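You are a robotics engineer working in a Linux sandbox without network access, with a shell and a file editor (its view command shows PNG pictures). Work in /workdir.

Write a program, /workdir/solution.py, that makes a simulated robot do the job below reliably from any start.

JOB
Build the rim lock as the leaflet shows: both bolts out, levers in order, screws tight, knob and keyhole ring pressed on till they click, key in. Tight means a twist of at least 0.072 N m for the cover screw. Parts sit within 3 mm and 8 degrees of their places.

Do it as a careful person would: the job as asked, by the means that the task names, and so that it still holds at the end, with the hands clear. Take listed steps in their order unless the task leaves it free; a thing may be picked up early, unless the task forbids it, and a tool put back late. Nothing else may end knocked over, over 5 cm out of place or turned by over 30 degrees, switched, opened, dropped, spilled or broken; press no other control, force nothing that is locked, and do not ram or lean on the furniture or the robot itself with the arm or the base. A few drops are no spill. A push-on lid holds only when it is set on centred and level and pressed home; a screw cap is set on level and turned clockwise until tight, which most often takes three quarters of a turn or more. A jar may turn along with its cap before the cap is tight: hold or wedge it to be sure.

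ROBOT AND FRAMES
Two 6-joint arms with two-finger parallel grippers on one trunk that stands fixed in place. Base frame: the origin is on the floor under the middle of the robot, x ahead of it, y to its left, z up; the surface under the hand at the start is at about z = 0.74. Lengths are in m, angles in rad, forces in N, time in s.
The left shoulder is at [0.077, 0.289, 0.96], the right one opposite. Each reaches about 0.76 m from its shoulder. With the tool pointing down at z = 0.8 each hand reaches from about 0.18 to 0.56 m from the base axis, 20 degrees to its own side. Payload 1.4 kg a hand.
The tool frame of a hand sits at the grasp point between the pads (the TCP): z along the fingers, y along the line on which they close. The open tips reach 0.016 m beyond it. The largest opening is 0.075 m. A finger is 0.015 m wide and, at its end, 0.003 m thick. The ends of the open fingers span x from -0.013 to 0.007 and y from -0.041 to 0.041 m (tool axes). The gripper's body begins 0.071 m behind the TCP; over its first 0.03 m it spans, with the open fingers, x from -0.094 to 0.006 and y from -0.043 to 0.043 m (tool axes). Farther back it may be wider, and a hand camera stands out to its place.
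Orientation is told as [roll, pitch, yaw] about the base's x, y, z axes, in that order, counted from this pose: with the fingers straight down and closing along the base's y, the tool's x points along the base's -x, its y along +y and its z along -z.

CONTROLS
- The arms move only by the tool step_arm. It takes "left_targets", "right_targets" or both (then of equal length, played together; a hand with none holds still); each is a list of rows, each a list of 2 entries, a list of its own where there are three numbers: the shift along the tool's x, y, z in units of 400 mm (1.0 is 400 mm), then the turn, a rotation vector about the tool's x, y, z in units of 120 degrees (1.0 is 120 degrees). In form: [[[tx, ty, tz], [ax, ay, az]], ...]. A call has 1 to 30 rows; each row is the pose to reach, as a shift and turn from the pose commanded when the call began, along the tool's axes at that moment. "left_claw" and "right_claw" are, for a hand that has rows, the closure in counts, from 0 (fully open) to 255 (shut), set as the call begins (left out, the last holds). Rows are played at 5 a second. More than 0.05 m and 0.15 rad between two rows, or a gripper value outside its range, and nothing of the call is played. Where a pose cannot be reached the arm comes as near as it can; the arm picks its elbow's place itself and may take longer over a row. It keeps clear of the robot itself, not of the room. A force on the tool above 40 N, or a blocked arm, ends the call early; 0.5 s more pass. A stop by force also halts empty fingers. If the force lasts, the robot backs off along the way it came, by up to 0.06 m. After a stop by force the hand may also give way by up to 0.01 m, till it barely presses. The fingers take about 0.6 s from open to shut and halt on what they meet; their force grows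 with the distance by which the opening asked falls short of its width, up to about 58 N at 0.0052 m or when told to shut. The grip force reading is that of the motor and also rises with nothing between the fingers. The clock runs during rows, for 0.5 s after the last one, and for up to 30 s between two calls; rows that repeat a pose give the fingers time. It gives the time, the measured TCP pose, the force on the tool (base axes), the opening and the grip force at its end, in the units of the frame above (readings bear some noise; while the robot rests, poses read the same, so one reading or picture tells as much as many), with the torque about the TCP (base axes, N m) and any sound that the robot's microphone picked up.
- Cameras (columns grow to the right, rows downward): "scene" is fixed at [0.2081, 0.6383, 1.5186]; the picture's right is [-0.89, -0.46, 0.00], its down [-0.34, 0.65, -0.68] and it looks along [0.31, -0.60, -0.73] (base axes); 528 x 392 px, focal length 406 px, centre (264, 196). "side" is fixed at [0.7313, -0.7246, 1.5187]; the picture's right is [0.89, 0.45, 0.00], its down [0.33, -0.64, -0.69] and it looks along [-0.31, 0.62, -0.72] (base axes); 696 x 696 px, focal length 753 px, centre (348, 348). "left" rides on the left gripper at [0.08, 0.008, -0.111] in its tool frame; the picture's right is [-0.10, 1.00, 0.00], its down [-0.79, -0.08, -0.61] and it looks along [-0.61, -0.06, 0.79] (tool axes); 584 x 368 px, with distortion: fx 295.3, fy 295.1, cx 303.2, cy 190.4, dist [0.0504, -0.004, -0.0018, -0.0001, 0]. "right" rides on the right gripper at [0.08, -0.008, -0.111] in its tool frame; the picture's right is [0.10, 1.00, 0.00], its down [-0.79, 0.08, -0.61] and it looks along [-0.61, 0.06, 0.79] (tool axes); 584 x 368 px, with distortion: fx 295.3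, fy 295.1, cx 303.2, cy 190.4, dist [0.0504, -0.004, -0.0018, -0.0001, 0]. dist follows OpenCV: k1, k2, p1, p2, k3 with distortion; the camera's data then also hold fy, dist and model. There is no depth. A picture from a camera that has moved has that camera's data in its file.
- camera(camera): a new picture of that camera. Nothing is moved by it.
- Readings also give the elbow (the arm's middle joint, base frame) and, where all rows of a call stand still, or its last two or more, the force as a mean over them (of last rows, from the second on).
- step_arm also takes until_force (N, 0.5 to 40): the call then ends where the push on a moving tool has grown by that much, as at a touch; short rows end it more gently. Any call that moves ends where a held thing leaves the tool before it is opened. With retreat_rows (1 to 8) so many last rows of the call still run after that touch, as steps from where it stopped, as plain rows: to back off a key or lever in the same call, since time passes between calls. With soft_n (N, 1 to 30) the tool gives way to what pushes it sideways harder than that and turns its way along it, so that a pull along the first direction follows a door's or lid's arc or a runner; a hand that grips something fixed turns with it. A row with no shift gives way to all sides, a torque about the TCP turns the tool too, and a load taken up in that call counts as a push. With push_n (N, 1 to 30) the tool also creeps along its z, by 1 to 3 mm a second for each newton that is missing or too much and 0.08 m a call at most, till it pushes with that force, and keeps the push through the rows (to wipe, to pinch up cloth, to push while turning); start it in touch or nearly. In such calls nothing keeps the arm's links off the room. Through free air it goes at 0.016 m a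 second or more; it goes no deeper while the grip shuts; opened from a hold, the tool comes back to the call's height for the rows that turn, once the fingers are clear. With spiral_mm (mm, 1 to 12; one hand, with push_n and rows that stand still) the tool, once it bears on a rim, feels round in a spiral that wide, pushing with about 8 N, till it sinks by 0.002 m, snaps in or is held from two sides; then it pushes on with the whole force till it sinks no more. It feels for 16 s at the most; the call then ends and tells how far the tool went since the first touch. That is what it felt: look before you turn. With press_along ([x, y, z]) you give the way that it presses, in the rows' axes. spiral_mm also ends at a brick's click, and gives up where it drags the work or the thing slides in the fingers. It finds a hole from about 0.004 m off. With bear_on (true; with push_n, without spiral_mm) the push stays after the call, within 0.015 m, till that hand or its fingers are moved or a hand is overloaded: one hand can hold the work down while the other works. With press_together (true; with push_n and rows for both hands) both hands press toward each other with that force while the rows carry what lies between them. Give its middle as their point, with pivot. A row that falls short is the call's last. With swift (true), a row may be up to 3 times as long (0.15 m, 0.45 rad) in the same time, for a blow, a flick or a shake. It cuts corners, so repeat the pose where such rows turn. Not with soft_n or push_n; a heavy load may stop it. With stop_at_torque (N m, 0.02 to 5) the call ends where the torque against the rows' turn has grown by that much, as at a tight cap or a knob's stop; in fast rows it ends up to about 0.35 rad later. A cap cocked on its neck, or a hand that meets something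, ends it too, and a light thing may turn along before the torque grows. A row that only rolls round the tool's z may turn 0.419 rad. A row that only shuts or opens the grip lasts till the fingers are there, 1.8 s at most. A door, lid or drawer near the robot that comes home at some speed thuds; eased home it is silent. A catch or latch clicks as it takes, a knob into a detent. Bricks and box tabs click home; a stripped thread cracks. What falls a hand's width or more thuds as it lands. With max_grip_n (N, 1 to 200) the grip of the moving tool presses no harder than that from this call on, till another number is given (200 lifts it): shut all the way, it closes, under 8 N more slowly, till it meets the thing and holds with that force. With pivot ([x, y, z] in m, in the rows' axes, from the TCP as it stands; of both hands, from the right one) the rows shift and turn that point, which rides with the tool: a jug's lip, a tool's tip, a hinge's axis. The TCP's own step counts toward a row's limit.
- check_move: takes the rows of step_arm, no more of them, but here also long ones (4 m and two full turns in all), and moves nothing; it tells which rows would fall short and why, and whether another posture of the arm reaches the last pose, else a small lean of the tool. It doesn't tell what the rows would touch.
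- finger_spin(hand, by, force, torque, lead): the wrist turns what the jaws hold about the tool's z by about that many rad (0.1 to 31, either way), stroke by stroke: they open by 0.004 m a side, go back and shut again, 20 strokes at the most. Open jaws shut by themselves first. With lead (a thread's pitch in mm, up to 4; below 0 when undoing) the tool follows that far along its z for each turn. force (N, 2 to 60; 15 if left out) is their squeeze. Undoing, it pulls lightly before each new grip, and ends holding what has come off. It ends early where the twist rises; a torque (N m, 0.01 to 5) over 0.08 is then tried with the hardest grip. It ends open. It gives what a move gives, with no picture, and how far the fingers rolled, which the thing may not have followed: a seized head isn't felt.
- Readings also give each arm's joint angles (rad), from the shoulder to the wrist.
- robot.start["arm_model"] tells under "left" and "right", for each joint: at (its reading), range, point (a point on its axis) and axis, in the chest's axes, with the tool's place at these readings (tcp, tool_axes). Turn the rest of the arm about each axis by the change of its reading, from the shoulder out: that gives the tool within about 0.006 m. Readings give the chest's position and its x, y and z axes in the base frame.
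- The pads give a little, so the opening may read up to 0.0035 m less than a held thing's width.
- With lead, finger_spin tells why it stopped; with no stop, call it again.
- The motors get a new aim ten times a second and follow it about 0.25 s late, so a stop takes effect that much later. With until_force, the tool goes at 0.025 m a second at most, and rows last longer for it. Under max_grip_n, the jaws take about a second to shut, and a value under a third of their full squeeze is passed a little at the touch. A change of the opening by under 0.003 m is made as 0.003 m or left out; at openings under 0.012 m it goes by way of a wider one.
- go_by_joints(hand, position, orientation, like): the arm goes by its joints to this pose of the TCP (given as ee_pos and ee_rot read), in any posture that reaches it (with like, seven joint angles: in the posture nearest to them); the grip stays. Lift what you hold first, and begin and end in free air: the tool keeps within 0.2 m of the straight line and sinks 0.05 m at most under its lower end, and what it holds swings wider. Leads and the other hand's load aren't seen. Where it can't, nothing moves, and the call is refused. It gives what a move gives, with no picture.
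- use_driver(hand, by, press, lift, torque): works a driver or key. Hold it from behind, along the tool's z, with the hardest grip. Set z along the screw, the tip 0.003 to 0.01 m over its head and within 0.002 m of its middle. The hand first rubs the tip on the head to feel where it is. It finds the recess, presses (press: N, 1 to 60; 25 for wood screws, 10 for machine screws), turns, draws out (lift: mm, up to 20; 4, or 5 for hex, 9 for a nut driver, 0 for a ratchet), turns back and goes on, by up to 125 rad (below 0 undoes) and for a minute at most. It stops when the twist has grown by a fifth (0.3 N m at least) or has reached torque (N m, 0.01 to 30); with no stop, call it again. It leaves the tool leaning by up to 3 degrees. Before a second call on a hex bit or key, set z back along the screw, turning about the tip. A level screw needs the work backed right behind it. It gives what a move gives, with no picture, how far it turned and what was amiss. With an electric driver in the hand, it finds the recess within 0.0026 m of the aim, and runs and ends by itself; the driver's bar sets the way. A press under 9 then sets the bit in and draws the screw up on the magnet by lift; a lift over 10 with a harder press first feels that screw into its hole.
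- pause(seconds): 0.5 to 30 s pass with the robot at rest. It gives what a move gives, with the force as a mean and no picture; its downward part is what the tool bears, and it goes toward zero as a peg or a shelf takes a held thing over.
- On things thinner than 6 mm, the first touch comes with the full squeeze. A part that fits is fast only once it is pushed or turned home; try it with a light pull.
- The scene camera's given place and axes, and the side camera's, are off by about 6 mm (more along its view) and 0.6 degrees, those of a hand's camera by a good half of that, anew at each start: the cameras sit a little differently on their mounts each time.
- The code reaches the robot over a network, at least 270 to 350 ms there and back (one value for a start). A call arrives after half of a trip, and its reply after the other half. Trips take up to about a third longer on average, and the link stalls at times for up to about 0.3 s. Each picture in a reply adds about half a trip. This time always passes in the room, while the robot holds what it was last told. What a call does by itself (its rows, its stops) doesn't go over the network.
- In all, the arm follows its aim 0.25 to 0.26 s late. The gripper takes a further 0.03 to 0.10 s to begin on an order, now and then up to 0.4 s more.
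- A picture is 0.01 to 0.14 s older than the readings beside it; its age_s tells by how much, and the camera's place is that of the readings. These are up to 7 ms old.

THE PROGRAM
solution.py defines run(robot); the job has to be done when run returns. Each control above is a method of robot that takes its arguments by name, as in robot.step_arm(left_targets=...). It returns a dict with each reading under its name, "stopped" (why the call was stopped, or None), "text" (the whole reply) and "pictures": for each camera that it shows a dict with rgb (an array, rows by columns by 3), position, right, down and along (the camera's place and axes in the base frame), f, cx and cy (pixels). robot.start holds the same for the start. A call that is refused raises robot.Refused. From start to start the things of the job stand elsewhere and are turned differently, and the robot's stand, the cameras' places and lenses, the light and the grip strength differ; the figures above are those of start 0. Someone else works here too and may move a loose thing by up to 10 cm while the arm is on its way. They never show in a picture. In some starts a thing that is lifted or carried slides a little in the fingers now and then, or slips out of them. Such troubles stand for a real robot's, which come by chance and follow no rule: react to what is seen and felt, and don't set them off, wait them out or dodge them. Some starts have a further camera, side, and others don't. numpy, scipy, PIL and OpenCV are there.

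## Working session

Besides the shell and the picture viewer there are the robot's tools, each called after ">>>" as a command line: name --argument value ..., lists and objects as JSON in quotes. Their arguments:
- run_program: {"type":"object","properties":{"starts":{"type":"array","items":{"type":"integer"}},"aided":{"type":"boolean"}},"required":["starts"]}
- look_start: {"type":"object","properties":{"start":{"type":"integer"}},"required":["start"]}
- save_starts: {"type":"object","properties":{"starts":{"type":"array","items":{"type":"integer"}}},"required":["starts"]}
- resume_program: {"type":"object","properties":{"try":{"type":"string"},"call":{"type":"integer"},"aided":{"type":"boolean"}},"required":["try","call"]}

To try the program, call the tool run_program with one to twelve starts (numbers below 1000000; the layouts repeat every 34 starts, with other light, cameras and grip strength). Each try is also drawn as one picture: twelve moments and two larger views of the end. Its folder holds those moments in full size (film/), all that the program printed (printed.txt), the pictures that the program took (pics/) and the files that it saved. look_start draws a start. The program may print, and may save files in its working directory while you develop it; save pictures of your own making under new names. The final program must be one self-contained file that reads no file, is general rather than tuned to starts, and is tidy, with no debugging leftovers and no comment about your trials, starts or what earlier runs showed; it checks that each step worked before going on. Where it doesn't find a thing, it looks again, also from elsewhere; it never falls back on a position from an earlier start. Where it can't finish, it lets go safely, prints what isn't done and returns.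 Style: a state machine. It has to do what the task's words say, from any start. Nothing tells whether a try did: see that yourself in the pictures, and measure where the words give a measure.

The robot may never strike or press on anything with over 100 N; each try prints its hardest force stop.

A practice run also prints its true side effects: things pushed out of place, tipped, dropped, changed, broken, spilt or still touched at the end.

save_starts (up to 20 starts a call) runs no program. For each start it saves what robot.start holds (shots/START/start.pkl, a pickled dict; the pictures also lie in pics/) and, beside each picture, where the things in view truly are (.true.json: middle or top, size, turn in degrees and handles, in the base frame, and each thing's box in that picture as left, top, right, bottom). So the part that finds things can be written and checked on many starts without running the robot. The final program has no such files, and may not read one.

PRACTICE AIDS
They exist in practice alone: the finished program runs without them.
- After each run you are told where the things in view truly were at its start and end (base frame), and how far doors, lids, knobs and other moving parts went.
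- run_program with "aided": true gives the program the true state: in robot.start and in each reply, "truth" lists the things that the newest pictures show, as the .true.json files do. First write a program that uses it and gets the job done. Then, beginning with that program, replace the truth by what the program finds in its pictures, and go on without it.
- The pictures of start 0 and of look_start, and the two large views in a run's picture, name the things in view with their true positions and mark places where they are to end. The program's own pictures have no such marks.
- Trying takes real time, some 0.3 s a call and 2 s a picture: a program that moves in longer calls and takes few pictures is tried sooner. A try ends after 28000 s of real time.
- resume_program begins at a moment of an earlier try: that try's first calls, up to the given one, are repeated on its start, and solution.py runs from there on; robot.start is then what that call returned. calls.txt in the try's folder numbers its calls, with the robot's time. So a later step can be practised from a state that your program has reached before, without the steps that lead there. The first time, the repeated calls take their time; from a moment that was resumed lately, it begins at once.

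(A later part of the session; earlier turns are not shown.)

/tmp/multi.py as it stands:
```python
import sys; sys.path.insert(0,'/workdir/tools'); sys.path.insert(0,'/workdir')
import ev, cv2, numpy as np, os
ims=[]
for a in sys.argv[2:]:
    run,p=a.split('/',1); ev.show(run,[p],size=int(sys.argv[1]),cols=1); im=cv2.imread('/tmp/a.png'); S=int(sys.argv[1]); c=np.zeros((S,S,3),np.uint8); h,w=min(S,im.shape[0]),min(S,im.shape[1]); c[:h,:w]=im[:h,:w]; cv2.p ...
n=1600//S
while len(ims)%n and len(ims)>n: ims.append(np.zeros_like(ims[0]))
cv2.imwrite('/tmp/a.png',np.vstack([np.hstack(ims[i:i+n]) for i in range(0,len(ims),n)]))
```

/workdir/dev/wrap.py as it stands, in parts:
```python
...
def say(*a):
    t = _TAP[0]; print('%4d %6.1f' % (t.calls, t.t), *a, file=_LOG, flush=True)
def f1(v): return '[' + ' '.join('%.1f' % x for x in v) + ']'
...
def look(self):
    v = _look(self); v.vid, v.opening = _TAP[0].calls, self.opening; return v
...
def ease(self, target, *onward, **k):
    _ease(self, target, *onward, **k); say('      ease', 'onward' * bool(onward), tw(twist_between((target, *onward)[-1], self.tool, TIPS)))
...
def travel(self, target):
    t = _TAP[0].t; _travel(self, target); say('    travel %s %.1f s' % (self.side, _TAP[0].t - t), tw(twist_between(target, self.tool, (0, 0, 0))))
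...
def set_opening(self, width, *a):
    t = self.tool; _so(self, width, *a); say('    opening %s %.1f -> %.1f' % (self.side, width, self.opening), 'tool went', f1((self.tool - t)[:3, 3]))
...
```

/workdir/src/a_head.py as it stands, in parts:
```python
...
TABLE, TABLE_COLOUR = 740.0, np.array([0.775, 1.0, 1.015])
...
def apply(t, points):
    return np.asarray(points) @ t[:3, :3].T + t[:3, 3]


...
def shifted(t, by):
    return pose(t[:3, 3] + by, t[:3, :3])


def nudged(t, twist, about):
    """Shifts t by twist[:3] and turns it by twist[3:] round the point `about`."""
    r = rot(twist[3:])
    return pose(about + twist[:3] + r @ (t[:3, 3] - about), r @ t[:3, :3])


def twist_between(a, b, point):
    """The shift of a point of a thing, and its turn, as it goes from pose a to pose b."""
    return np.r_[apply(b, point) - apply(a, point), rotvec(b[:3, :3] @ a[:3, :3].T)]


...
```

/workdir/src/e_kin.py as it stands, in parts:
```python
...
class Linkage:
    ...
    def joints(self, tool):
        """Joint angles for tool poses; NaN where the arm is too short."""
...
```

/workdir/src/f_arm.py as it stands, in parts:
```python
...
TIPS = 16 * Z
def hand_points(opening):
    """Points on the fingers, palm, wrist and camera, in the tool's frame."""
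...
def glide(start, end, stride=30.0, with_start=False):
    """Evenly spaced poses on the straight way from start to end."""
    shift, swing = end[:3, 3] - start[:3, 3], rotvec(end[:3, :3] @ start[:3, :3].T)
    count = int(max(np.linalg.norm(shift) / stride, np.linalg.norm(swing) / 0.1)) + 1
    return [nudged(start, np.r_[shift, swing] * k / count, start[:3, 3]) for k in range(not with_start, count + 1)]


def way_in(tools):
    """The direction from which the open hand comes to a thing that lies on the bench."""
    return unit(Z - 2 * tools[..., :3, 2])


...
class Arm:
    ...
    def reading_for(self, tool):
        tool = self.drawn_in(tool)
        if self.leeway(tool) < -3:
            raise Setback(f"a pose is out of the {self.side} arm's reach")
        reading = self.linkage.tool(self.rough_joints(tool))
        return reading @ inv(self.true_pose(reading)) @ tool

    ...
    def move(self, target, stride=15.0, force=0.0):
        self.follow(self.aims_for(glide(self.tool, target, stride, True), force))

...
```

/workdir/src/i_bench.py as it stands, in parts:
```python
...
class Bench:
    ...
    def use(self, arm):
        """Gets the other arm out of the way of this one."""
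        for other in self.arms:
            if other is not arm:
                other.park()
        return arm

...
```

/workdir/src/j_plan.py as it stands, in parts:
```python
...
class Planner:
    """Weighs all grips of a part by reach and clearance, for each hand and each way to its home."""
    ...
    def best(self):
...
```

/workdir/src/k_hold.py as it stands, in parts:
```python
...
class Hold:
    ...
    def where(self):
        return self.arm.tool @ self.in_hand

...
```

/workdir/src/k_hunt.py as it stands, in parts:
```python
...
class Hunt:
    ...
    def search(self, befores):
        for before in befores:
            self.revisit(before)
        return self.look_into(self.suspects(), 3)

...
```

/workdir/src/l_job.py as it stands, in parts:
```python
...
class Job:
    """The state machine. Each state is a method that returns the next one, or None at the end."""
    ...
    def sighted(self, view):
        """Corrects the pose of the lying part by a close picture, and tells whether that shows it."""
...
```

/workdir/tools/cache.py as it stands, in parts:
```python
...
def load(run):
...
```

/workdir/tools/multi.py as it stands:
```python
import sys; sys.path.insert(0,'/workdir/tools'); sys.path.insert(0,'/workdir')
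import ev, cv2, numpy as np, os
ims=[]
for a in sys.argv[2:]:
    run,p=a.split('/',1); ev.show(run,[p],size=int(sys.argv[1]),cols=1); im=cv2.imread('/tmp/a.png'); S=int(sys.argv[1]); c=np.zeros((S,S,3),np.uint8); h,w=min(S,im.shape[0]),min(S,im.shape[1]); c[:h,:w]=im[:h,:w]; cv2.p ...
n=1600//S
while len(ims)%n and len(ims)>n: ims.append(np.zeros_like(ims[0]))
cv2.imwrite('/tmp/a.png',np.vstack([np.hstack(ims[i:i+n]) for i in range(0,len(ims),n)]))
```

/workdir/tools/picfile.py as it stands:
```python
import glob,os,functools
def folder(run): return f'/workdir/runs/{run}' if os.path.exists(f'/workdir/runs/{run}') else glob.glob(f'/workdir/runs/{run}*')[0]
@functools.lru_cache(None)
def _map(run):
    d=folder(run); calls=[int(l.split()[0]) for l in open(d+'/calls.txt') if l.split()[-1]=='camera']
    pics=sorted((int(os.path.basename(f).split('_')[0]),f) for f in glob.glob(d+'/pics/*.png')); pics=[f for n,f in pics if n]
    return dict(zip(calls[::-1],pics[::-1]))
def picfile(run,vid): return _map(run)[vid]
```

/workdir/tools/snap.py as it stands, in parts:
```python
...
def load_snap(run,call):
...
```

View /tmp/a.png

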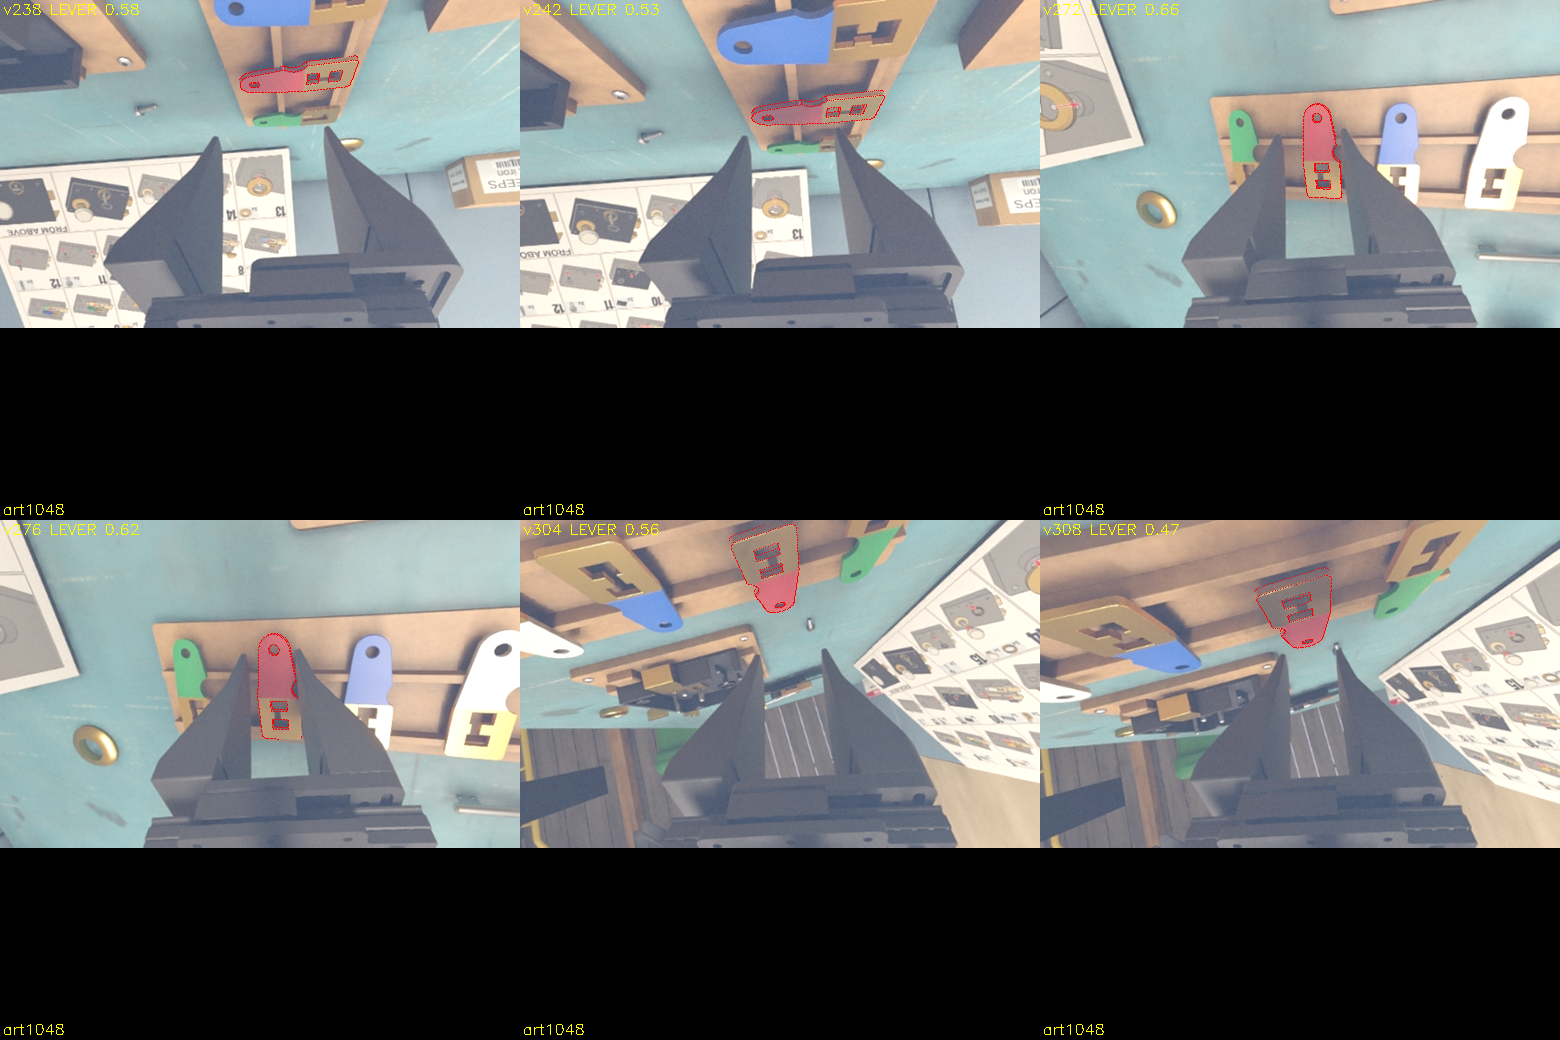

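```bash
cd /workdir && export OMP_NUM_THREADS=1 && cat > tools/landings.py <<'EOF'
import sys,re,glob
for run in sorted(sum((glob.glob('/workdir/runs/%s*'%a) for a in sys.argv[2:]),[])):
    L=open(run+'/log.txt').read().split('\n'); plan=None; part=None; eases=[]; inpick=False
    for i,l in enumerate(L):
        if ' plan ' in l: plan=l.split(' plan ')[1]
        if '== ' in l: inpick='== pick' in l; part=l.split('== ')[1].split(' (')[0]; eases=[]
        if inpick and 'ease onward' in l: eases.append(re.search(r'\[.*?\]',l).group(0))
        if inpick and 'landed' in l and sys.argv[1] in part:
            x=float(re.search(r'at \[(\S+)',plan).group(1))
            op=next((m for m in L[i+1:i+4] if 'opening' in m),'')
            if x>570: print(run[-9:],l.split()[0],part[5:10],re.sub(r'cost|width|tilt|relay.*','',plan),' '.join(eases[:3]),'=>',l.split('landed in')[1][:22],re.search(r'-> \S+',op).group(0) if op else '')
EOF
python3 tools/landings.py lever 051 047 04[0-6]; sed -n 270,280p runs/051_start1048/calls.txt | cut -c1-300
```

```text
_start120 351 green right  8.1  43.8 at [591.6 -30.5 755.3]  30°  [1.6 1.6 3.4] [-0.2 1.0 2.0] =>  2 [-0.9 0.4 0.7][0.1  -> 42.1
_start125 309 green left  3.5  28 at [579.5 123.8 755.6]  30° direct [-0.7 0.1 -0.2] =>  1 [-0.7 0.1 -0.2][-0. -> 26.7
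_start130 237 red l left  8.0  43.8 at [606.9 79.5 755.5]  30°  [3.6 -1.0 2.6] [4.5 -1.7 6.0] [4.8 -1.8 7.7] =>  5 [0.2 0.1 1.1][0.1 0 -> 42.2
_start130 346 green left  9.3  43.8 at [664.9 78.3 755.4]  45°  [1.1 -0.7 2.9] [3.0 -1.4 4.7] [1.1 -0.2 3.6] =>  6 [-0.1 -0.9 -0.4][-0 -> 42.2
_start131 218 red l left  1.4  28 at [578.6 245.7 755.6]  0° direct [0.1 0.4 -0.8] [1.3 0.3 1.0] [0.1 0.7 -0.9] =>  4 [-0.5 -0.5 -0.5][-0 -> 26.6
_start131 293 green left  8.0  43.8 at [636.6 243.0 755.6]  30°  [2.6 -0.3 2.0] [2.4 -0.2 2.9] [3.7 -0.6 4.8] =>  6 [0.1 0.3 2.4][-0.1  -> 0.0
_start131 323 green left  6.9  19.2 at [630.4 243.9 753.5]  26°  [2.4 0.5 1.8] [2.1 0.3 2.6] [2.1 0.5 1.9] =>  3 [0.7 0.2 0.4][0.0 - -> 18.9
_start132 333 green left  8.6  43.8 at [621.3 74.0 755.5]  38°  [3.6 -2.0 3.6] [2.8 -0.7 4.9] [3.2 -4.1 7.0] =>  6 [-0.7 1.1 -2.4][0.2 -> 42.0
_start135 437 green left  9.6  8 at [598.5 72.1 755.4]  30°  [2.3 0.1 3.1] [2.0 0.3 2.6] [1.4 -0.0 2.8] =>  4 [0.4 0.1 1.1][-0.1  -> 6.8
_start137 291 green left  9.6  8 at [613.5 111.5 755.4]  30°  [2.9 -0.7 2.3] [2.7 0.2 2.4] [3.6 -0.6 3.1] =>  5 [0.2 0.4 1.3][-0.2  -> 7.6
_start141 334 green left  5.4  28 at [619.5 101.4 755.5]  45° direct [3.4 0.3 2.3] [4.1 1.2 1.5] [2.0 1.4 -1.4] =>  6 [2.8 0.1 1.2][-0.0  -> 26.9
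_start142 354 green left  11.3  19.2 at [621.1 3.2 755.5]  47°  [0.7 1.3 2.5] [0.7 0.6 1.2] =>  2 [0.4 0.1 0.2][0.1 0 -> 18.3
_start143 415 white left  12.5  3 at [624.0 -67.5 754.1]  52° handover [2.3 -1.5 8.6] [1.8 -0.6 7.0] [1.0 -0.2 4.7] =>  6 [-0.3 -0.7 3.6][-0. -> 0.0
_start143 445 white right  17.4  28 at [633.7 -69.1 753.5]  55° handover [2.1 0.7 7.1] [1.3 0.7 5.3] =>  2 [0.5 0.4 3.0][0.1 - -> 0.0
_start143 493 white left  19.1  28 at [636.0 -77.0 754.2]  57° handover [3.5 -2.3 9.6] [1.6 -1.1 4.7] =>  2 [0.2 -0.2 1.2][-0.3 -> 0.0
_start143 564 white left  19.9  28 at [641.8 -74.6 756.1]  56° handover [1.5 -1.5 6.8] [2.7 0.1 5.8] [0.6 -0.9 2.3] =>  3 [-0.8 -0.6 0.8][0.1 -> 0.0
_start143 592 white right  13.6  3 at [635.6 -75.3 766.6]  36° handover [1.1 -0.7 2.6] [1.5 0.7 3.7] [1.2 -0.2 2.9] =>  3 [0.3 -0.3 1.4][0.1  -> 0.0
_start144 281 green left  10.0  8 at [583.3 173.9 755.4]  23°  [2.7 -1.3 1.9] [3.3 -1.7 4.2] [3.0 -1.4 3.6] =>  6 [0.9 -0.6 3.1][-0.2 -> 0.0
_start144 312 green left  4.8  28 at [581.7 175.0 755.5]  30° direct [-1.2 -0.3 -3.2] [-3.1 -1.0 -4.2] [-2.1 -1.1 -4.7] =>  4 [0.5 1.0 -1.1][0.0  -> 26.7
_start145 416 green left  10.0  19.2 at [610.0 101.9 755.5]  21°  [1.1 -1.2 2.0] [3.6 -1.7 6.4] [1.0 -0.9 2.4] =>  3 [-0.5 0.1 0.9][-0.1 -> 0.0
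_start145 446 green left  5.5  28 at [607.2 97.8 755.5]  23° direct [3.0 0.0 1.7] [1.3 -1.5 1.4] [2.3 -2.0 2.3] =>  4 [-0.6 -1.3 0.7][-0. -> 26.7
start1021 336 green left  10.7  43.8 at [613.1 113.0 755.5]  30°  [3.4 -0.6 0.8] [3.1 -1.1 4.0] [3.0 -0.8 2.2] =>  4 [1.1 -0.1 1.1][-0.3 -> 0.0
start1021 369 green left  12.1  28 at [617.1 89.9 751.0]  31° handover [5.7 -0.4 3.7] [2.6 -0.4 3.1] [3.0 -1.5 2.3] =>  4 [1.8 -0.2 0.4][-0.4 -> 26.9
start1021 409 green left  10.2  28 at [614.0 91.4 752.9]  31°  [2.3 0.7 2.5] [2.3 -0.7 3.8] [2.5 -0.6 2.5] =>  6 [1.2 -0.3 0.1][-0.0 -> 26.9
start1029 351 green left  9.4  43.8 at [608.4 103.6 755.5]  30°  [1.1 -0.9 2.0] [2.0 -2.1 5.2] [3.0 -2.3 5.3] =>  6 [0.9 -0.4 3.4][-0.3 -> 0.0
start1029 379 green left  10.2  19.2 at [603.7 102.6 755.5]  19°  [3.6 -2.3 4.6] [1.7 -1.7 1.2] =>  2 [0.3 -0.8 -0.3][-0. -> 18.5
start1032 263 red l right  4.2  28 at [574.7 -22.1 755.5]  45° direct [3.4 0.6 2.7] [2.6 0.9 3.7] [2.0 0.9 3.6] =>  4 [0.4 0.2 1.0][0.1 - -> 26.6
start1032 335 green right  10.3  43.8 at [632.7 -25.4 755.5]  45°  [1.1 1.0 3.7] [2.7 1.4 4.9] [-0.2 -0.6 1.6] =>  3 [-1.5 -1.4 0.1][-0. -> 42.2
start1038 306 green right  9.4  43.8 at [591.4 -31.8 755.5]  30°  [0.6 1.3 2.1] [1.1 1.7 2.5] [1.1 1.0 3.3] =>  6 [-1.2 -1.0 1.1][0.2 -> 42.2
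start1043 298 green left  4.1  28 at [581.6 120.8 755.5]  38° direct [-0.3 1.5 -1.0] [0.2 -0.0 1.8] [-1.1 -0.2 -0.9] =>  4 [-0.1 -0.2 0.3][0.1 -> 26.6
start1048 248 red l left  9.4  43.8 at [607.1 80.1 755.5]  38°  [2.1 -0.8 3.5] [2.4 -0.5 2.0] [2.4 -0.3 3.1] =>  6 [1.5 -0.8 3.0][-0.1 -> 0.0
start1048 282 red l left  10.2  19.2 at [603.6 77.9 755.5]  19°  [3.9 -0.8 5.5] [5.5 -1.6 8.7] [3.8 -0.1 5.0] =>  6 [2.0 0.1 2.8][-0.2  -> 0.0
start1048 312 red l left  11.6  19.2 at [614.9 67.0 755.5]  46°  [4.1 -0.7 5.7] [3.5 0.7 4.3] [3.8 0.4 4.1] =>  4 [2.0 0.4 0.3][0.0 - -> 18.4
start1048 428 green left  10.5  43.8 at [665.1 78.8 755.5]  45°  [0.9 -0.3 1.7] [-0.1 0.8 3.3] [2.1 -0.1 5.4] =>  6 [-0.4 0.8 3.6][-0.0 -> 0.0
start1048 491 green left  13.5  43.8 at [659.3 83.6 755.5]  45°  [-0.0 0.2 1.8] [1.9 -0.1 4.7] [2.6 -0.3 5.6] =>  6 [0.1 0.9 3.6][0.2 - -> 0.0
start1048 523 green left  14.9  43.8 at [658.2 86.7 755.5]  45°  [-0.6 0.8 1.6] [1.9 -0.3 4.0] [1.5 0.3 4.7] =>  6 [1.0 0.6 3.8][-0.3  -> 0.0
start1048 555 green left  16.4  43.8 at [656.6 89.9 755.5]  45°  [0.4 0.3 1.1] [1.4 0.1 4.2] [1.9 -0.7 5.5] =>  6 [-0.3 -0.2 3.9][-0. -> 0.0
start1048 643 green left  12.9  28 at [635.6 101.4 755.5]  19°  [3.9 0.6 4.2] [3.0 -0.3 5.1] [3.0 -0.1 4.0] =>  6 [2.2 0.7 1.5][0.0 - -> 0.0
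start1048 675 green left  16.5  43.8 at [654.1 121.6 752.1]  38°  [0.6 2.1 3.4] [0.5 2.4 2.4] [1.7 1.1 4.8] =>  6 [-0.1 -0.3 3.9][0.1 -> 0.0
start1049 203 red l left  2.7  28 at [577.8 247.9 755.5]  0° direct [1.0 -1.0 0.2] =>  1 [1.0 -1.0 0.2][0.1  -> 26.9
start1049 277 green left  9.4  43.8 at [636.0 245.2 755.5]  30°  [2.2 -0.7 3.2] [5.1 -0.7 5.8] [1.8 -0.5 1.8] =>  3 [0.3 -0.0 0.3][0.1  -> 42.2
start1050 327 green left  10.1  43.8 at [622.0 74.2 755.5]  38°  [3.6 -0.7 4.7] [4.2 -0.3 5.5] [3.8 -0.8 5.3] =>  6 [0.8 -0.4 3.8][-0.5 -> 0.0
start1050 401 green left  12.9  19.2 at [614.4 81.2 755.5]  19°  [4.1 -1.3 6.9] [3.3 -0.1 5.6] [2.9 -1.4 4.0] =>  6 [1.1 -0.0 2.1][-0.2 -> 17.8
270 785.2 s step_arm
271 786.5 s pause
272 786.9 s camera
273 789.0 s step_arm
274 791.9 s step_arm
275 793.2 s pause
276 793.5 s camera
277 797.0 s step_arm
278 800.2 s step_arm
279 803.5 s step_arm
280 806.7 s step_arm
```

```bash
cd /workdir && export OMP_NUM_THREADS=1 && cat > tools/landjoints.py <<'EOF'
import sys,re,glob; sys.path.insert(0,'/workdir/tools')
from snap import *
rows=[]
for run in sorted(sum((glob.glob('/workdir/runs/%s*'%a) for a in sys.argv[1:]),[])):
    name=run.split('/')[-1]; L=open(run+'/log.txt').read().split('\n'); inpick=False; job=None
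    for i,l in enumerate(L):
        if '== ' in l:
            inpick='== pick' in l
            if inpick:
                d=pickle.load(open(f'{run}/snap/{l.split()[0]}.pkl','rb'))
                if job is None: job=load_snap(name,int(l.split()[0]))
                if d['state']!='pick': inpick=False; continue
                arm=job.bench.arms[d['plan'][1]]; vars(arm).update(d['arms'][d['plan'][1]])
                T=d['things'][d['part']]['where']@d['plan'][2]['tool']; k=0
                low=apply(T,hand_points(d['plan'][2]['width']+8))[:,2].min()-TABLE
        if inpick and 'ease onward' in l:
            v=np.array([float(x) for x in re.findall(r'-?\d+\.\d+',l.split('onward')[1])])
            try:
                j=lambda t: arm.linkage.joints(arm.reading_for(t))
                j1=j(T); j0=j(shifted(T,12*way_in(T))); j2=arm.linkage.joints(nudged(arm.reading_for(T),np.r_[v[:3],np.radians(v[3:])],apply(arm.reading_for(T),TIPS)))
                rows.append((name,d['part'],k,low,j1,(j1-j0)*1000,(j2-j1)*1000,v)); k+=1
            except Setback: pass
pickle.dump(rows,open('/tmp/landj.pkl','wb')); print(len(rows))
EOF
timeout 500 python3 tools/landjoints.py 051 047 && python3 - <<'EOF'
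import pickle,numpy as np
np.set_printoptions(precision=1,suppress=True,linewidth=200)
R=[r for r in pickle.load(open('/tmp/landj.pkl','rb')) if r[3]>4 and np.isfinite(r[6]).all()]
D=np.array([r[5] for r in R]); E=np.array([r[6] for r in R]); V=np.array([r[7] for r in R]); K=np.array([r[2] for r in R]); J=np.array([r[4] for r in R])
m=np.abs(D[:,2])
for lo,hi in ((0,10),(10,20),(20,30),(30,45),(45,60),(60,80),(80,110),(110,150),(150,400)):
    s=(m>=lo)&(m<hi)&(K==0)
    if s.any(): print(lo,hi,s.sum(),'elbow',np.degrees(J[s,2]).mean().round(),'D',D[s].mean(0),'E',np.median(E[s],0),'sd',E[s].std(0),'V',np.median(V[s],0)[:3],V[s].std(0)[:3])
EOF
```

```text
1083
0 10 113 elbow -28.0 D [ -0.6  27.2   2.5 -31.3   0.1   0.7] E [ 0.1 -2.1  4.4 -5.4  0.  -0.1] sd [ 1.6  4.7 10.1  7.2  2.3  2.3] V [0.1 0.1 0.1] [1.3 1.1 1.8]
10 20 109 elbow -14.0 D [  0.5  28.4   6.8 -36.3  -0.1  -0.4] E [-0.2 -2.2  5.5 -5.1 -0.8 -0.1] sd [ 2.4  6.7 12.7 14.   2.7  3. ] V [-0.3 -0.1 -0.2] [1.6 1.4 3.7]
20 30 29 elbow -35.0 D [  1.1  33.4 -13.3 -22.   -0.7  -1. ] E [-0.3 -2.8 -1.  -4.7  1.4 -0.3] sd [ 2.7 20.7 41.2 22.   2.9  3.3] V [ 1.7 -0.6  2.4] [2.3 1.2 2.4]
30 45 13 elbow -48.0 D [  1.7  40.8 -35.8  -6.4  -0.9  -1.4] E [ 0.4 -3.  -4.6 -6.7  0.5  1.3] sd [1.4 4.7 8.3 6.8 2.3 1.8] V [ 1.9 -0.7  2.6] [1.1 1.1 1.5]
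45 60 10 elbow -52.0 D [  0.2  47.7 -53.    3.8  -0.1  -0.1] E [ 0.7 -5.6  4.4  0.5  1.2 -1. ] sd [3.1 4.  8.  5.8 3.1 3. ] V [0.5 0.6 1.8] [1.1 1.9 2. ]
60 80 4 elbow -58.0 D [  1.1  53.6 -66.7  10.9  -0.8  -0.5] E [ 0.3 -5.2 -5.6  4.1 -0.6  1.2] sd [ 0.6  5.2 11.4  6.2  3.   1.4] V [ 0.5 -0.   1.8] [1.2 0.8 3.2]
80 110 2 elbow -55.0 D [   2.8   66.4 -102.8   35.8   -2.6   -1.2] E [  3.6 -11.4  17.4  -2.8   0.3  -1.2] sd [1.  1.8 3.1 2.2 0.4 2. ] V [-2.8  1.8  0.8] [0.4 0.6 0.2]
```

```bash
cd /workdir && cat src/e_kin.py; cat tools/mk.py; ls dev
```

```text
# ---------------------------------------------------------------- arm geometry

def spun(axis, angles):
    """Poses that turn about the x, y or z axis (0, 1 or 2) by an array of angles."""
    i, j = (axis + 1) % 3, (axis + 2) % 3
    t = np.tile(np.eye(4), (*np.shape(angles), 1, 1))
    t[..., i, i] = t[..., j, j] = np.cos(angles)
    t[..., j, i] = np.sin(angles)
    t[..., i, j] = -t[..., j, i]
    return t


class Linkage:
    """Kinematics of one arm. At zero the upper arm stands, the forearm is level and the hand hangs."""
    AXES = (2, 1, 1, 1, 0, 2)
    STRETCHED = 0.2 - np.pi / 2

    def __init__(self, model, chest):
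        moving = [0, 1, 3, 4, 5, 6]
        at, limits, axes, points = (np.array(model[k])[moving] for k in ("at", "range", "axis", "point"))
        points = (points + chest) * 1000
        tool = pose((np.array(model["tcp"]) + chest) * 1000, Rotation.from_matrix(model["tool_axes"]).as_matrix().T)
        wrist = points[4] + axes[4] * ((points[5] - points[4]) @ axes[4])
        self.base = np.r_[points[0, :2], points[1, 2]]
        self.lengths = np.linalg.norm(np.diff([self.base, *points[1:4], wrist], axis=0), axis=1)
        self.wrist = apply(inv(tool), wrist)
        offset, upper, fore, drop = self.lengths
        self.links = [pose(self.base), pose(X * offset), pose(Z * upper), pose(X * fore), pose(-Z * drop), pose()]
        self.flange = inv(pose(self.wrist, HAND_DOWN))
        start = self.joints(tool)
        signs = np.sign([frame[:3, k] @ axis for frame, k, axis in zip(self.frames(start), self.AXES, axes)])
        self.limits = np.sort(start[:, None] + signs[:, None] * (limits - at[:, None]))

    def frames(self, joints):
        """The pose of each link, and last that of the tool."""
        frames = [np.eye(4)]
        for link, axis, angle in zip(self.links, self.AXES, np.moveaxis(joints, -1, 0)):
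            frames.append(frames[-1] @ link @ spun(axis, angle))
        return frames[1:] + [frames[-1] @ self.flange]

    def tool(self, joints):
        return self.frames(joints)[-1]

    def joints(self, tool):
        """Joint angles for tool poses; NaN where the arm is too short."""
        offset, upper, fore, drop = self.lengths
        x, y, z = np.moveaxis(tool[..., :3, :3] @ self.wrist + tool[..., :3, 3] - self.base, -1, 0)
        yaw = np.arctan2(y, x)
        m = spun(2, -yaw)[..., :3, :3] @ tool[..., :3, :3] @ HAND_DOWN
        pitch = np.arctan2(m[..., 0, 2], m[..., 2, 2])
        out, up = np.hypot(x, y) - offset + drop * np.sin(pitch), z + drop * np.cos(pitch)
        span = np.hypot(out, up)
        with np.errstate(invalid="ignore"):
            shoulder = np.arctan2(out, up) - np.arccos((upper ** 2 + span ** 2 - fore ** 2) / (2 * upper * span))
            elbow = np.arcsin((upper ** 2 + fore ** 2 - span ** 2) / (2 * upper * fore))
            side = -np.arcsin(m[..., 1, 2])
        return np.stack([yaw, shoulder, elbow, pitch - shoulder - elbow, side,
                         np.arctan2(m[..., 1, 0], m[..., 1, 1])], -1)

    def leeway(self, joints):
        """Degrees left to the nearest joint limit or to the stretched elbow."""
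        room = np.minimum(joints - self.limits[:, 0], self.limits[:, 1] - joints)
        room[..., 2] = np.minimum(room[..., 2], (joints[..., 2] - self.STRETCHED) / 2)
        return np.degrees(np.nan_to_num(room.min(-1), nan=-1.0))
#!/usr/bin/env python3
"""mk.py [--resume RUN CALL] [--stop EXPR] [--state NAME] [--extra FILE] [--final]: builds solution.py"""
import argparse,glob,pickle,zlib,base64,cv2,os
from picfile import picfile
p=argparse.ArgumentParser(); p.add_argument('--resume',nargs=2); p.add_argument('--stop',default='False'); p.add_argument('--state'); p.add_argument('--extra'); p.add_argument('--final',action='store_true'); a=p.parse_args()
s=''.join(open(f).read() for f in sorted(glob.glob('/workdir/src/*.py')))
if not a.final:
    s=s.replace('\ndef run(robot):','\ndef final_run(robot):')+open('/workdir/dev/wrap.py').read(); blob=None
    if a.resume:
        run=a.resume[0]; d=pickle.load(open('/workdir/runs/%s/snap/%s.pkl'%tuple(a.resume),'rb'))
        if d['clutter'] is True: d['clutter']=__import__('oldclutter').upgrade(pickle.load(open(f'/workdir/runs/{run}/clutter.pkl','rb')))
        for recs in d.get('refs',{}).values():
            for r in recs:
                r['origin']=r['origin'] or run
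                r['jpg']=cv2.imencode('.jpg',cv2.imread(picfile(r['origin'],r['vid']))[:,:,::-1].copy(),[cv2.IMWRITE_JPEG_QUALITY,95,cv2.IMWRITE_JPEG_SAMPLING_FACTOR,cv2.IMWRITE_JPEG_SAMPLING_FACTOR_444])[1]
        blob=base64.b85encode(zlib.compress(pickle.dumps(d)))
    s+='RESUME = %r\nSTART_STATE = %r\nSTOP = lambda job, state: %s\n'%(blob,a.state,a.stop)
    if a.extra: s+=open(a.extra).read()
compile(s,'solution.py','exec'); open('/workdir/solution.py','w').write(s); print(len(s))
cases.pkl
kin0.py
leaflets.pkl
params0.py
survey.py
wrap.py
x1.py
x10.py
x11.py
x12.py
x2.py
x3.py
x4.py
x5.py
x6.py
x7.py
x8.py
x9.py
```

```bash
cd /workdir && export OMP_NUM_THREADS=1 && tail -22 dev/wrap.py; cat dev/x12.py; cat > dev/x13.py <<'EOF'

def lever_test(self):
    for name in ("red lever", "green lever"):
        part = self.part = self.bench.named[name]
        plan = Planner(self.bench, part).best()
        arm, grip = self.bench.use(plan.arm), plan.grip
        say('PLAN', name, arm.side, grip.width, f1(part.middle))
        way = way_in(part.where @ grip.tool)
        arm.set_opening(grip.width + 14)
        arm.travel(shifted(part.where @ grip.tool, 45 * way))
        self.sighted(arm.look())
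        arm.set_opening(grip.width + 4.5)
        for dy in (0, 0, -1.5, 1.5, -3, 3, 0):
            arm.ease(shifted(part.where @ grip.tool, 18 * way))
            self.sighted(arm.look())
            target = shifted(part.where @ grip.tool, dy * part.where[:3, 0])
            goal = shifted(target, (-1, 0, -1.5))
            arm.ease(*glide(shifted(goal, 12 * way), goal, 4.0, True))
            miss = twist_between(part.where @ grip.tool, arm.tool, TIPS)[:3]
            before = part.where
            self.sighted(arm.look())
            miss2 = twist_between(part.where @ grip.tool, arm.tool, TIPS)[:3]
            say('TEST dy', dy, 'miss in lever axes', f1(miss @ part.where[:3, :3]), 'by picture', f1(miss2 @ part.where[:3, :3]), 'lever', f1(part.middle))
        arm.move(shifted(arm.tool, 40 * way))
Job.lever_test = lever_test
EOF
python3 tools/mk.py --resume 051_start1048 232 --state lever_test --extra dev/x13.py
```

```text
    if 'plan' in d: p = d['plan']; job.plan = Plan(p[0], arm(p[1]), grip(p[2]), p[3], arm(p[4]), grip(p[5]), *p[6:])
    if 'hold' in d:
        h = job.hold = Hold.__new__(Hold); h.bench, h.arm, h.part, h.grip = b, arm(d['hold'][0]), job.part, grip(d['hold'][1]); vars(h).update(d['hold'][2])
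    return job, getattr(job, d['state'])
def run(robot):
    tap = _TAP[0] = Tap(robot); Tap.Refused = robot.Refused; t0 = time.time()
    if RESUME: job, state = restore(pickle.loads(zlib.decompress(__import__('base64').b85decode(RESUME))), tap)
    else: job = Job(tap); state = job.survey
    _JOB[0] = job
    if START_STATE: state = getattr(job, START_STATE)
    while state:
        snapshot(job, state); name = state.__name__
        if STOP(job, name): break
        say('==', name, job.part and job.part.name, '(real %.0f s, cpu %.0f s, %d MB)' % (time.time() - t0, time.process_time(), __import__('resource').getrusage(0).ru_maxrss // 1024))
        try:
            state = job.step(state) if hasattr(job, 'step') else state()
        except Exception as e:
            say(traceback.format_exc()); print('EXC', name, job.part and job.part.name, repr(e)); break
        if name == 'choose' and job.plan and job.plan.arm:
            p = job.plan; tilt = lambda T: '%.0f°' % np.degrees(np.arccos(-T[2, 2]))
            say('   plan', p.arm.side, 'cost %.1f' % p.cost, 'width', p.grip.width, 'at', f1(job.part.middle), 'tilt', tilt(job.part.where @ p.grip.tool), 'drag ' + f1(p.drag) if p.drag is not None else 'handover' if p.taker else 'relay to ' + f1(p.stop[:3, 3]) if p.stop is not None else 'direct')
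    print('calls', tap.calls, 'sim %.0f' % tap.t, 'real %.0f' % (time.time() - t0), 'fitted', sum(p.fitted for p in job.bench.parts))

_sv = Job.survey
def survey(self):
    r = _sv(self)
    for p in self.bench.parts:
        if 'lever' in p.name or 'screw' in p.name or p.name == 'deadbolt': p.fitted = True
    return r
Job.survey = survey
2157742
```

>>> resume_program --try "051_start1048" --call 232

```text
start 1048: the program ran to its end; ended at 852 s after 98 calls; force stops 0; side effects: none; picture: runs/052_start1048/film.png
truly, at the start (base frame, m): brass deadbolt middle [0.35, 0.202, 0.749], turned -83.0 degrees; red lock lever middle [0.603, 0.09, 0.755], turned -90.0 degrees; yellow lock lever middle [0.429, 0.09, 0.755], turned -90.0 degrees; green lock lever middle [0.661, 0.09, 0.755], turned -90.0 degrees; blue lock lever middle [0.545, 0.09, 0.755], turned -90.0 degrees; white lock lever middle [0.487, 0.09, 0.755], turned -90.0 degrees; bevelled brass bolt middle [0.445, -0.233, 0.748], turned 3.0 degrees; latch spring middle [0.521, -0.428, 0.746], turned 18.0 degrees; brass follower middle [0.418, -0.319, 0.749], turned 123.0 degrees; black lock cover middle [0.626, -0.314, 0.761], turned -161.0 degrees; square spindle middle [0.548, 0.215, 0.771], turned -88.0 degrees; brass knob rose middle [0.786, 0.159, 0.744], turned -14.0 degrees; long bit key middle [0.445, 0.171, 0.743], turned -91.0 degrees; cover screw middle [0.644, -0.032, 0.744], turned 97.0 degrees; cover screw middle [0.486, 0.343, 0.744], turned 111.0 degrees; white china knob middle [0.439, 0.265, 0.764], turned 141.0 degrees
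truly, at the end (base frame, m): brass deadbolt middle [0.502, -0.069, 0.761], turned -90.0 degrees; red lock lever middle [0.601, 0.093, 0.755], turned -89.0 degrees; yellow lock lever middle [0.429, 0.09, 0.755], turned -90.0 degrees; green lock lever middle [0.658, 0.093, 0.755], turned -89.0 degrees; blue lock lever middle [0.545, 0.09, 0.755], turned -90.0 degrees; white lock lever middle [0.487, 0.09, 0.755], turned -90.0 degrees; bevelled brass bolt middle [0.445, -0.233, 0.748], turned 3.0 degrees; latch spring middle [0.521, -0.428, 0.746], turned 18.0 degrees; brass follower middle [0.418, -0.319, 0.749], turned 123.0 degrees; black lock cover middle [0.626, -0.314, 0.761], turned -161.0 degrees; square spindle middle [0.548, 0.215, 0.771], turned -88.0 degrees; brass knob rose middle [0.786, 0.159, 0.744], turned -14.0 degrees; long bit key middle [0.445, 0.171, 0.743], turned -91.0 degrees; cover screw middle [0.644, -0.032, 0.744], turned 97.0 degrees; cover screw middle [0.486, 0.343, 0.744], turned 111.0 degrees; white china knob middle [0.439, 0.265, 0.764], turned 141.0 degrees
calls 330 sim 852 real 143 fitted 1
```

```bash
cd /workdir && export OMP_NUM_THREADS=1; grep -E "PLAN|TEST|track" runs/052_start1048/log.txt | cut -c1-150; rm -f /tmp/a.png; timeout 200 python3 tools/multi.py 400 $(grep TEST runs/052_start1048/log.txt | awk '{print "052_start1048/"$1":220,40,420,200"}')
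```

```text
 234  690.0 PLAN red lever left 43.8 [607.1 80.1 755.5]
 238  699.3    track v[238] LEVER score 0.58 moved [-0.4 1.6 -0.4][0.0 0.2 0.0]
 242  706.0    track v[242] LEVER score 0.55 moved [-0.5 -0.4 0.1][0.1 0.2 0.1]
 245  711.1    track v[245] LEVER score 0.54 moved [1.0 0.7 -0.1][-0.1 0.1 -0.3]
 245  711.1 TEST dy 0 miss in lever axes [-0.6 -0.5 1.9] by picture [-1.3 0.4 2.4] lever [607.2 82.1 755.4]
 248  715.9    track v[248] LEVER score 0.54 moved [-1.9 -0.9 0.3][0.1 0.3 0.3]
 251  721.1    track v[251] LEVER score 0.55 moved [1.8 0.7 -0.3][0.0 0.3 -0.2]
 251  721.1 TEST dy 0 miss in lever axes [-1.0 -0.1 0.7] by picture [-1.8 1.6 1.3] lever [607.0 81.9 755.2]
 254  725.9    track v[254] LEVER score 0.54 moved [-1.4 -0.3 0.3][0.0 0.2 0.3]
 257  731.1    track v[257] LEVER score 0.55 moved [1.3 0.3 -0.2][-0.1 0.2 -0.4]
 257  731.1 TEST dy -1.5 miss in lever axes [-1.8 -1.4 1.4] by picture [-2.1 -0.4 2.0] lever [606.9 81.9 755.3]
 260  735.8    track v[260] LEVER score 0.53 moved [-2.3 0.3 0.4][0.1 0.3 0.9]
 263  741.0    track v[263] LEVER score 0.55 moved [1.3 -0.3 -0.3][-0.0 0.3 -0.2]
 263  741.0 TEST dy 1.5 miss in lever axes [0.2 -1.9 1.3] by picture [0.4 -0.6 2.2] lever [605.9 81.9 755.2]
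 266  745.8    track v[266] LEVER score 0.57 moved [-0.4 -0.0 -0.3][-0.0 0.1 0.4]
 269  751.0    track v[269] LEVER score 0.56 moved [-0.0 1.0 -0.6][-0.1 0.2 -0.1]
 269  751.0 TEST dy -3 miss in lever axes [-4.4 -2.0 4.1] by picture [-5.7 -1.9 4.5] lever [605.5 82.9 754.9]
 272  755.7    track v[272] LEVER score 0.57 moved [-0.2 -0.4 -0.3][-0.0 0.1 0.1]
 275  760.9    track v[275] LEVER score 0.55 moved [0.4 1.1 -0.3][-0.0 0.2 -0.0]
 275  760.9 TEST dy 3 miss in lever axes [2.1 -0.9 0.6] by picture [1.2 -0.6 0.9] lever [605.7 83.6 755.2]
 278  765.7    track v[278] LEVER score 0.57 moved [-1.2 -0.9 -0.2][-0.0 0.2 0.1]
 281  770.8    track v[281] LEVER score 0.56 moved [0.8 2.1 -0.3][-0.0 0.2 0.1]
 281  770.8 TEST dy 0 miss in lever axes [-0.8 -1.6 4.2] by picture [-2.9 -0.9 4.5] lever [605.2 84.7 755.2]
 282  772.9 PLAN green lever left 43.8 [665.1 78.8 755.4]
 286  778.8    track v[286] LEVER score 0.54 moved [-1.0 1.1 -0.8][-0.0 0.1 0.3]
 290  785.5    track v[290] LEVER score 0.56 moved [0.3 -0.5 -0.5][-0.0 0.0 0.4]
 293  790.6    track v[293] LEVER score 0.59 moved [0.3 1.6 -0.6][-0.0 0.1 -0.0]
 293  790.6 TEST dy 0 miss in lever axes [0.9 1.0 -0.1] by picture [-0.9 1.1 0.9] lever [664.6 80.9 754.9]
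 296  795.3    track v[296] LEVER score 0.57 moved [-1.6 -0.7 -0.4][-0.0 -0.0 0.6]
 299  800.6    track v[299] LEVER score 0.59 moved [-0.2 1.1 -0.5][0.0 0.1 -0.0]
 299  800.6 TEST dy 0 miss in lever axes [0.6 0.6 0.1] by picture [-0.6 0.4 0.4] lever [662.8 81.3 755.0]
 302  805.4    track v[302] LEVER score 0.55 moved [-0.9 -0.5 -0.6][-0.0 0.1 0.3]
 305  810.5    track v[305] LEVER score 0.58 moved [0.7 0.9 -0.5][-0.0 0.1 0.0]
 305  810.5 TEST dy -1.5 miss in lever axes [-2.0 -0.4 3.6] by picture [-2.9 0.1 4.0] lever [662.6 81.7 755.0]
 308  815.3    track v[308] LEVER score 0.56 moved [-0.2 -1.3 -0.5][-0.0 -0.0 0.0]
 311  820.5    track v[311] LEVER score 0.59 moved [0.3 1.0 -0.3][0.0 0.1 -0.2]
 311  820.5 TEST dy 1.5 miss in lever axes [2.2 1.1 0.6] by picture [1.1 1.3 0.9] lever [662.7 81.5 755.2]
 314  825.2    track v[314] LEVER score 0.55 moved [-0.7 0.2 -0.4][0.0 0.0 0.2]
 317  830.4    track v[317] LEVER score 0.58 moved [0.3 1.0 -0.6][0.0 0.1 -0.1]
 317  830.4 TEST dy -3 miss in lever axes [-3.6 -0.3 3.8] by picture [-4.5 -0.1 4.1] lever [662.3 82.7 754.9]
 320  835.1    track v[320] LEVER score 0.55 moved [-0.1 -1.6 -0.5][-0.0 0.0 -0.2]
 323  840.2    track v[323] LEVER score 0.59 moved [0.2 1.6 -0.5][0.0 0.1 0.2]
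 323  840.2 TEST dy 3 miss in lever axes [2.7 -0.1 0.4] by picture [1.0 0.0 0.6] lever [662.4 82.6 755.0]
 326  844.9    track v[326] LEVER score 0.54 moved [-0.7 -0.1 -0.3][-0.0 0.0 0.1]
 329  850.1    track v[329] LEVER score 0.58 moved [0.2 0.9 -0.5][0.0 0.1 -0.4]
 329  850.1 TEST dy 0 miss in lever axes [0.9 0.7 -0.7] by picture [-0.4 0.3 0.9] lever [661.9 83.4 755.0]
```

View /tmp/a.png

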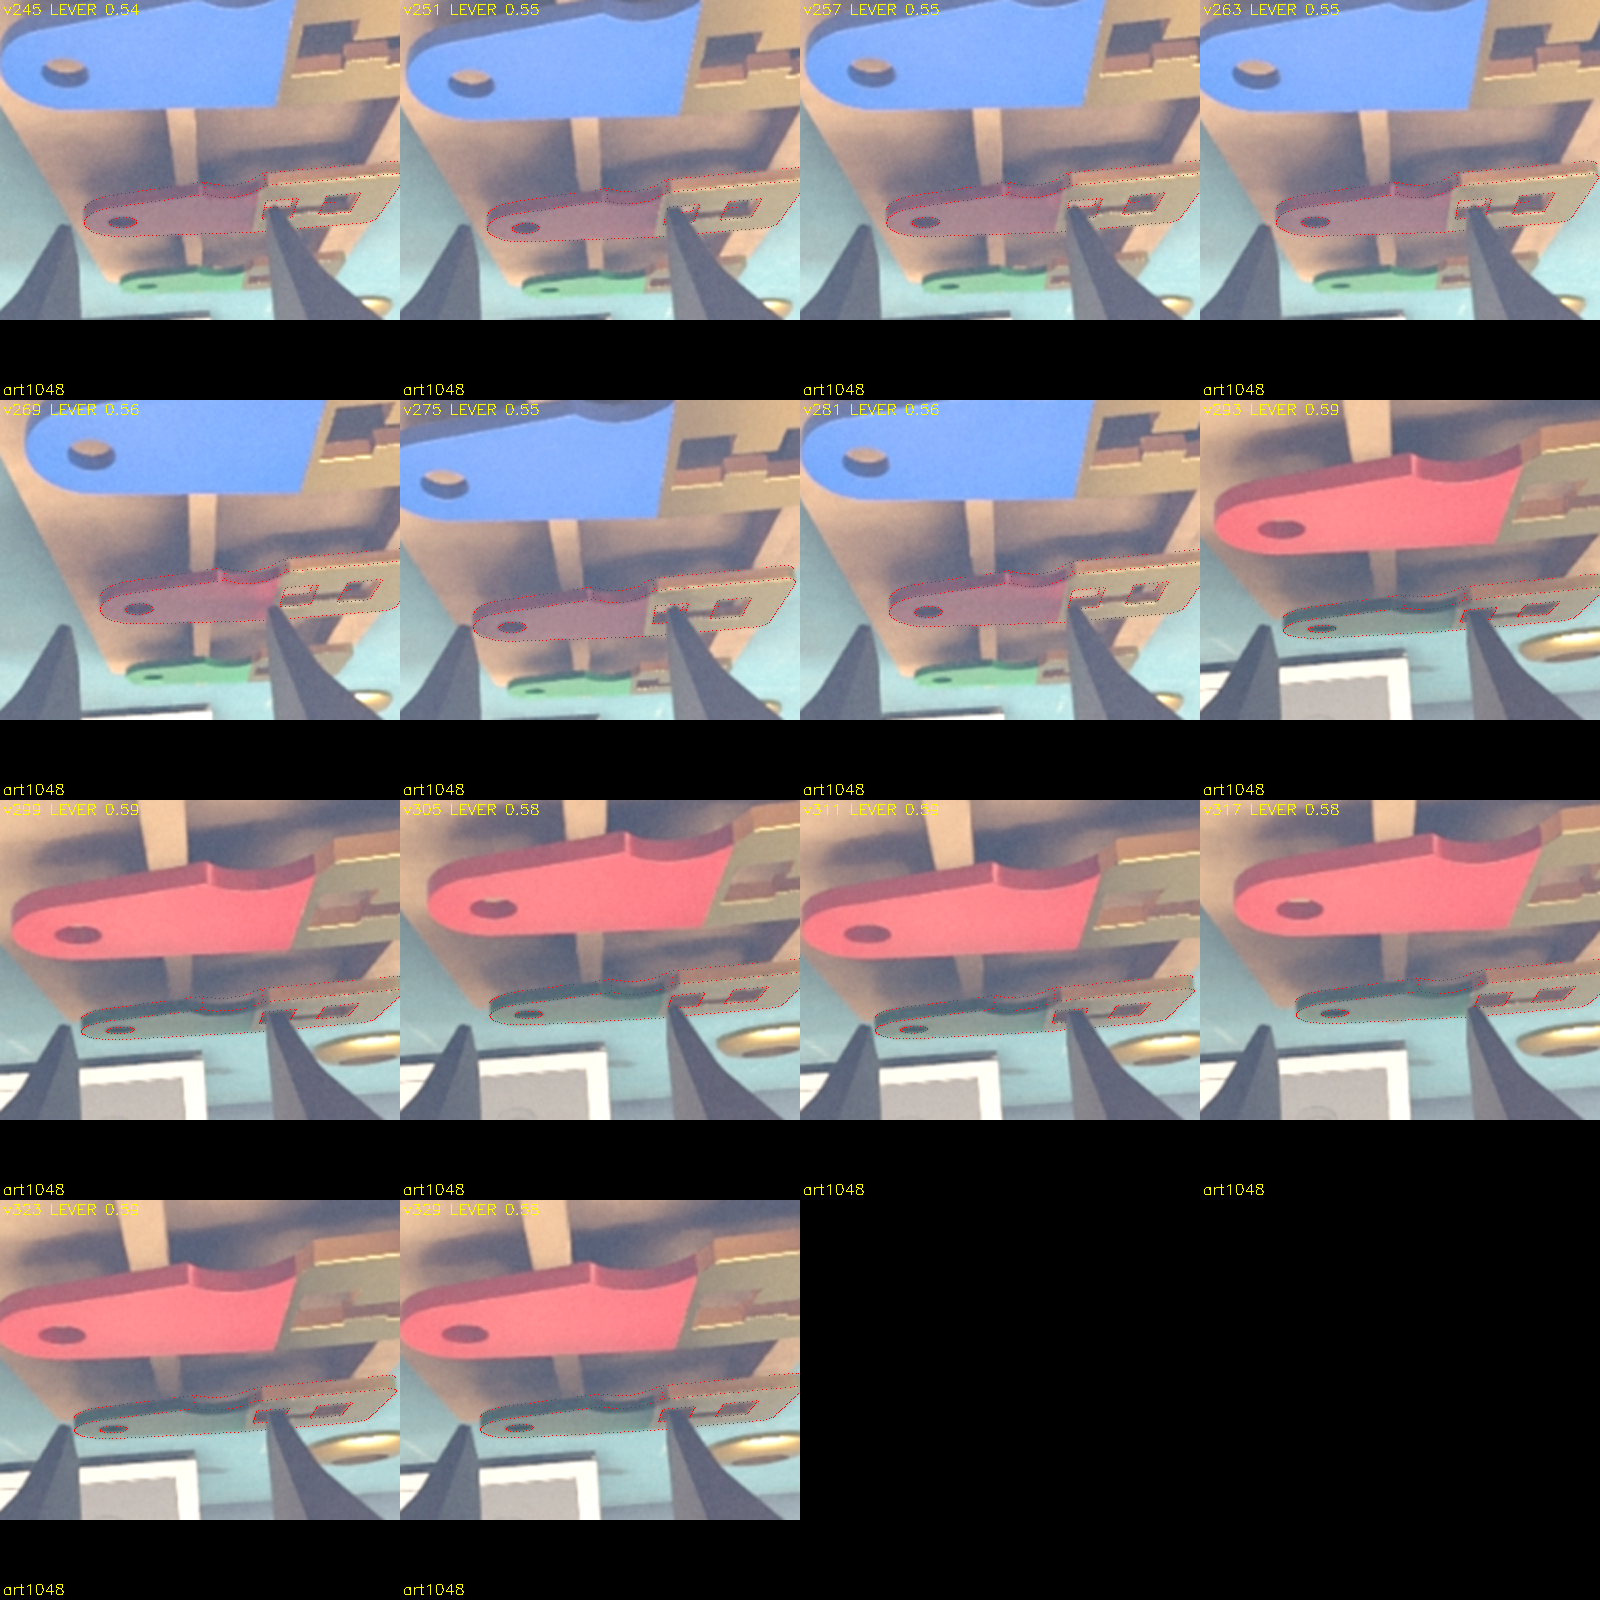

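```bash
cd /workdir && export OMP_NUM_THREADS=1 && python3 - <<'EOF'
import pickle,numpy as np,cv2
R=[r for r in pickle.load(open('/tmp/landj.pkl','rb')) if r[3]>4 and np.isfinite(r[6]).all() and np.isfinite(r[5]).all()]
D=np.array([r[5] for r in R]); E=np.array([r[6] for r in R]); K=np.array([r[2] for r in R]); J=np.array([r[4] for r in R])
W=520; im=np.full((2*400,3*W,3),255,np.uint8)
for j in range(6):
    ox,oy=(j%3)*W,(j//3)*400; sx=[20,4,4,4,20,20][j]
    cx=ox+W//2 if j!=1 else ox+100
    cv2.line(im,(ox,oy+200),(ox+W,oy+200),(0,0,0)); cv2.line(im,(cx,oy),(cx,oy+400),(0,0,0))
    for v in (-10,-5,5,10): cv2.line(im,(ox,oy+200-v*10),(ox+W,oy+200-v*10),(210,210,210))
    cv2.putText(im,'J%d (x: %d px/mrad)'%(j+1,sx),(ox+5,oy+15),0,.5,(0,0,0))
    for d,e,k,q in zip(D[:,j],E[:,j],K,J):
        if abs(e)<20: cv2.circle(im,(int(cx+d*sx),int(oy+200-e*10)),2,(0,0,255) if np.degrees(q[2])<-35 else (255,0,0) if k==0 else (0,170,0),-1)
cv2.imwrite('/tmp/a.png',im); print(len(R))
EOF
```

```text
750
```

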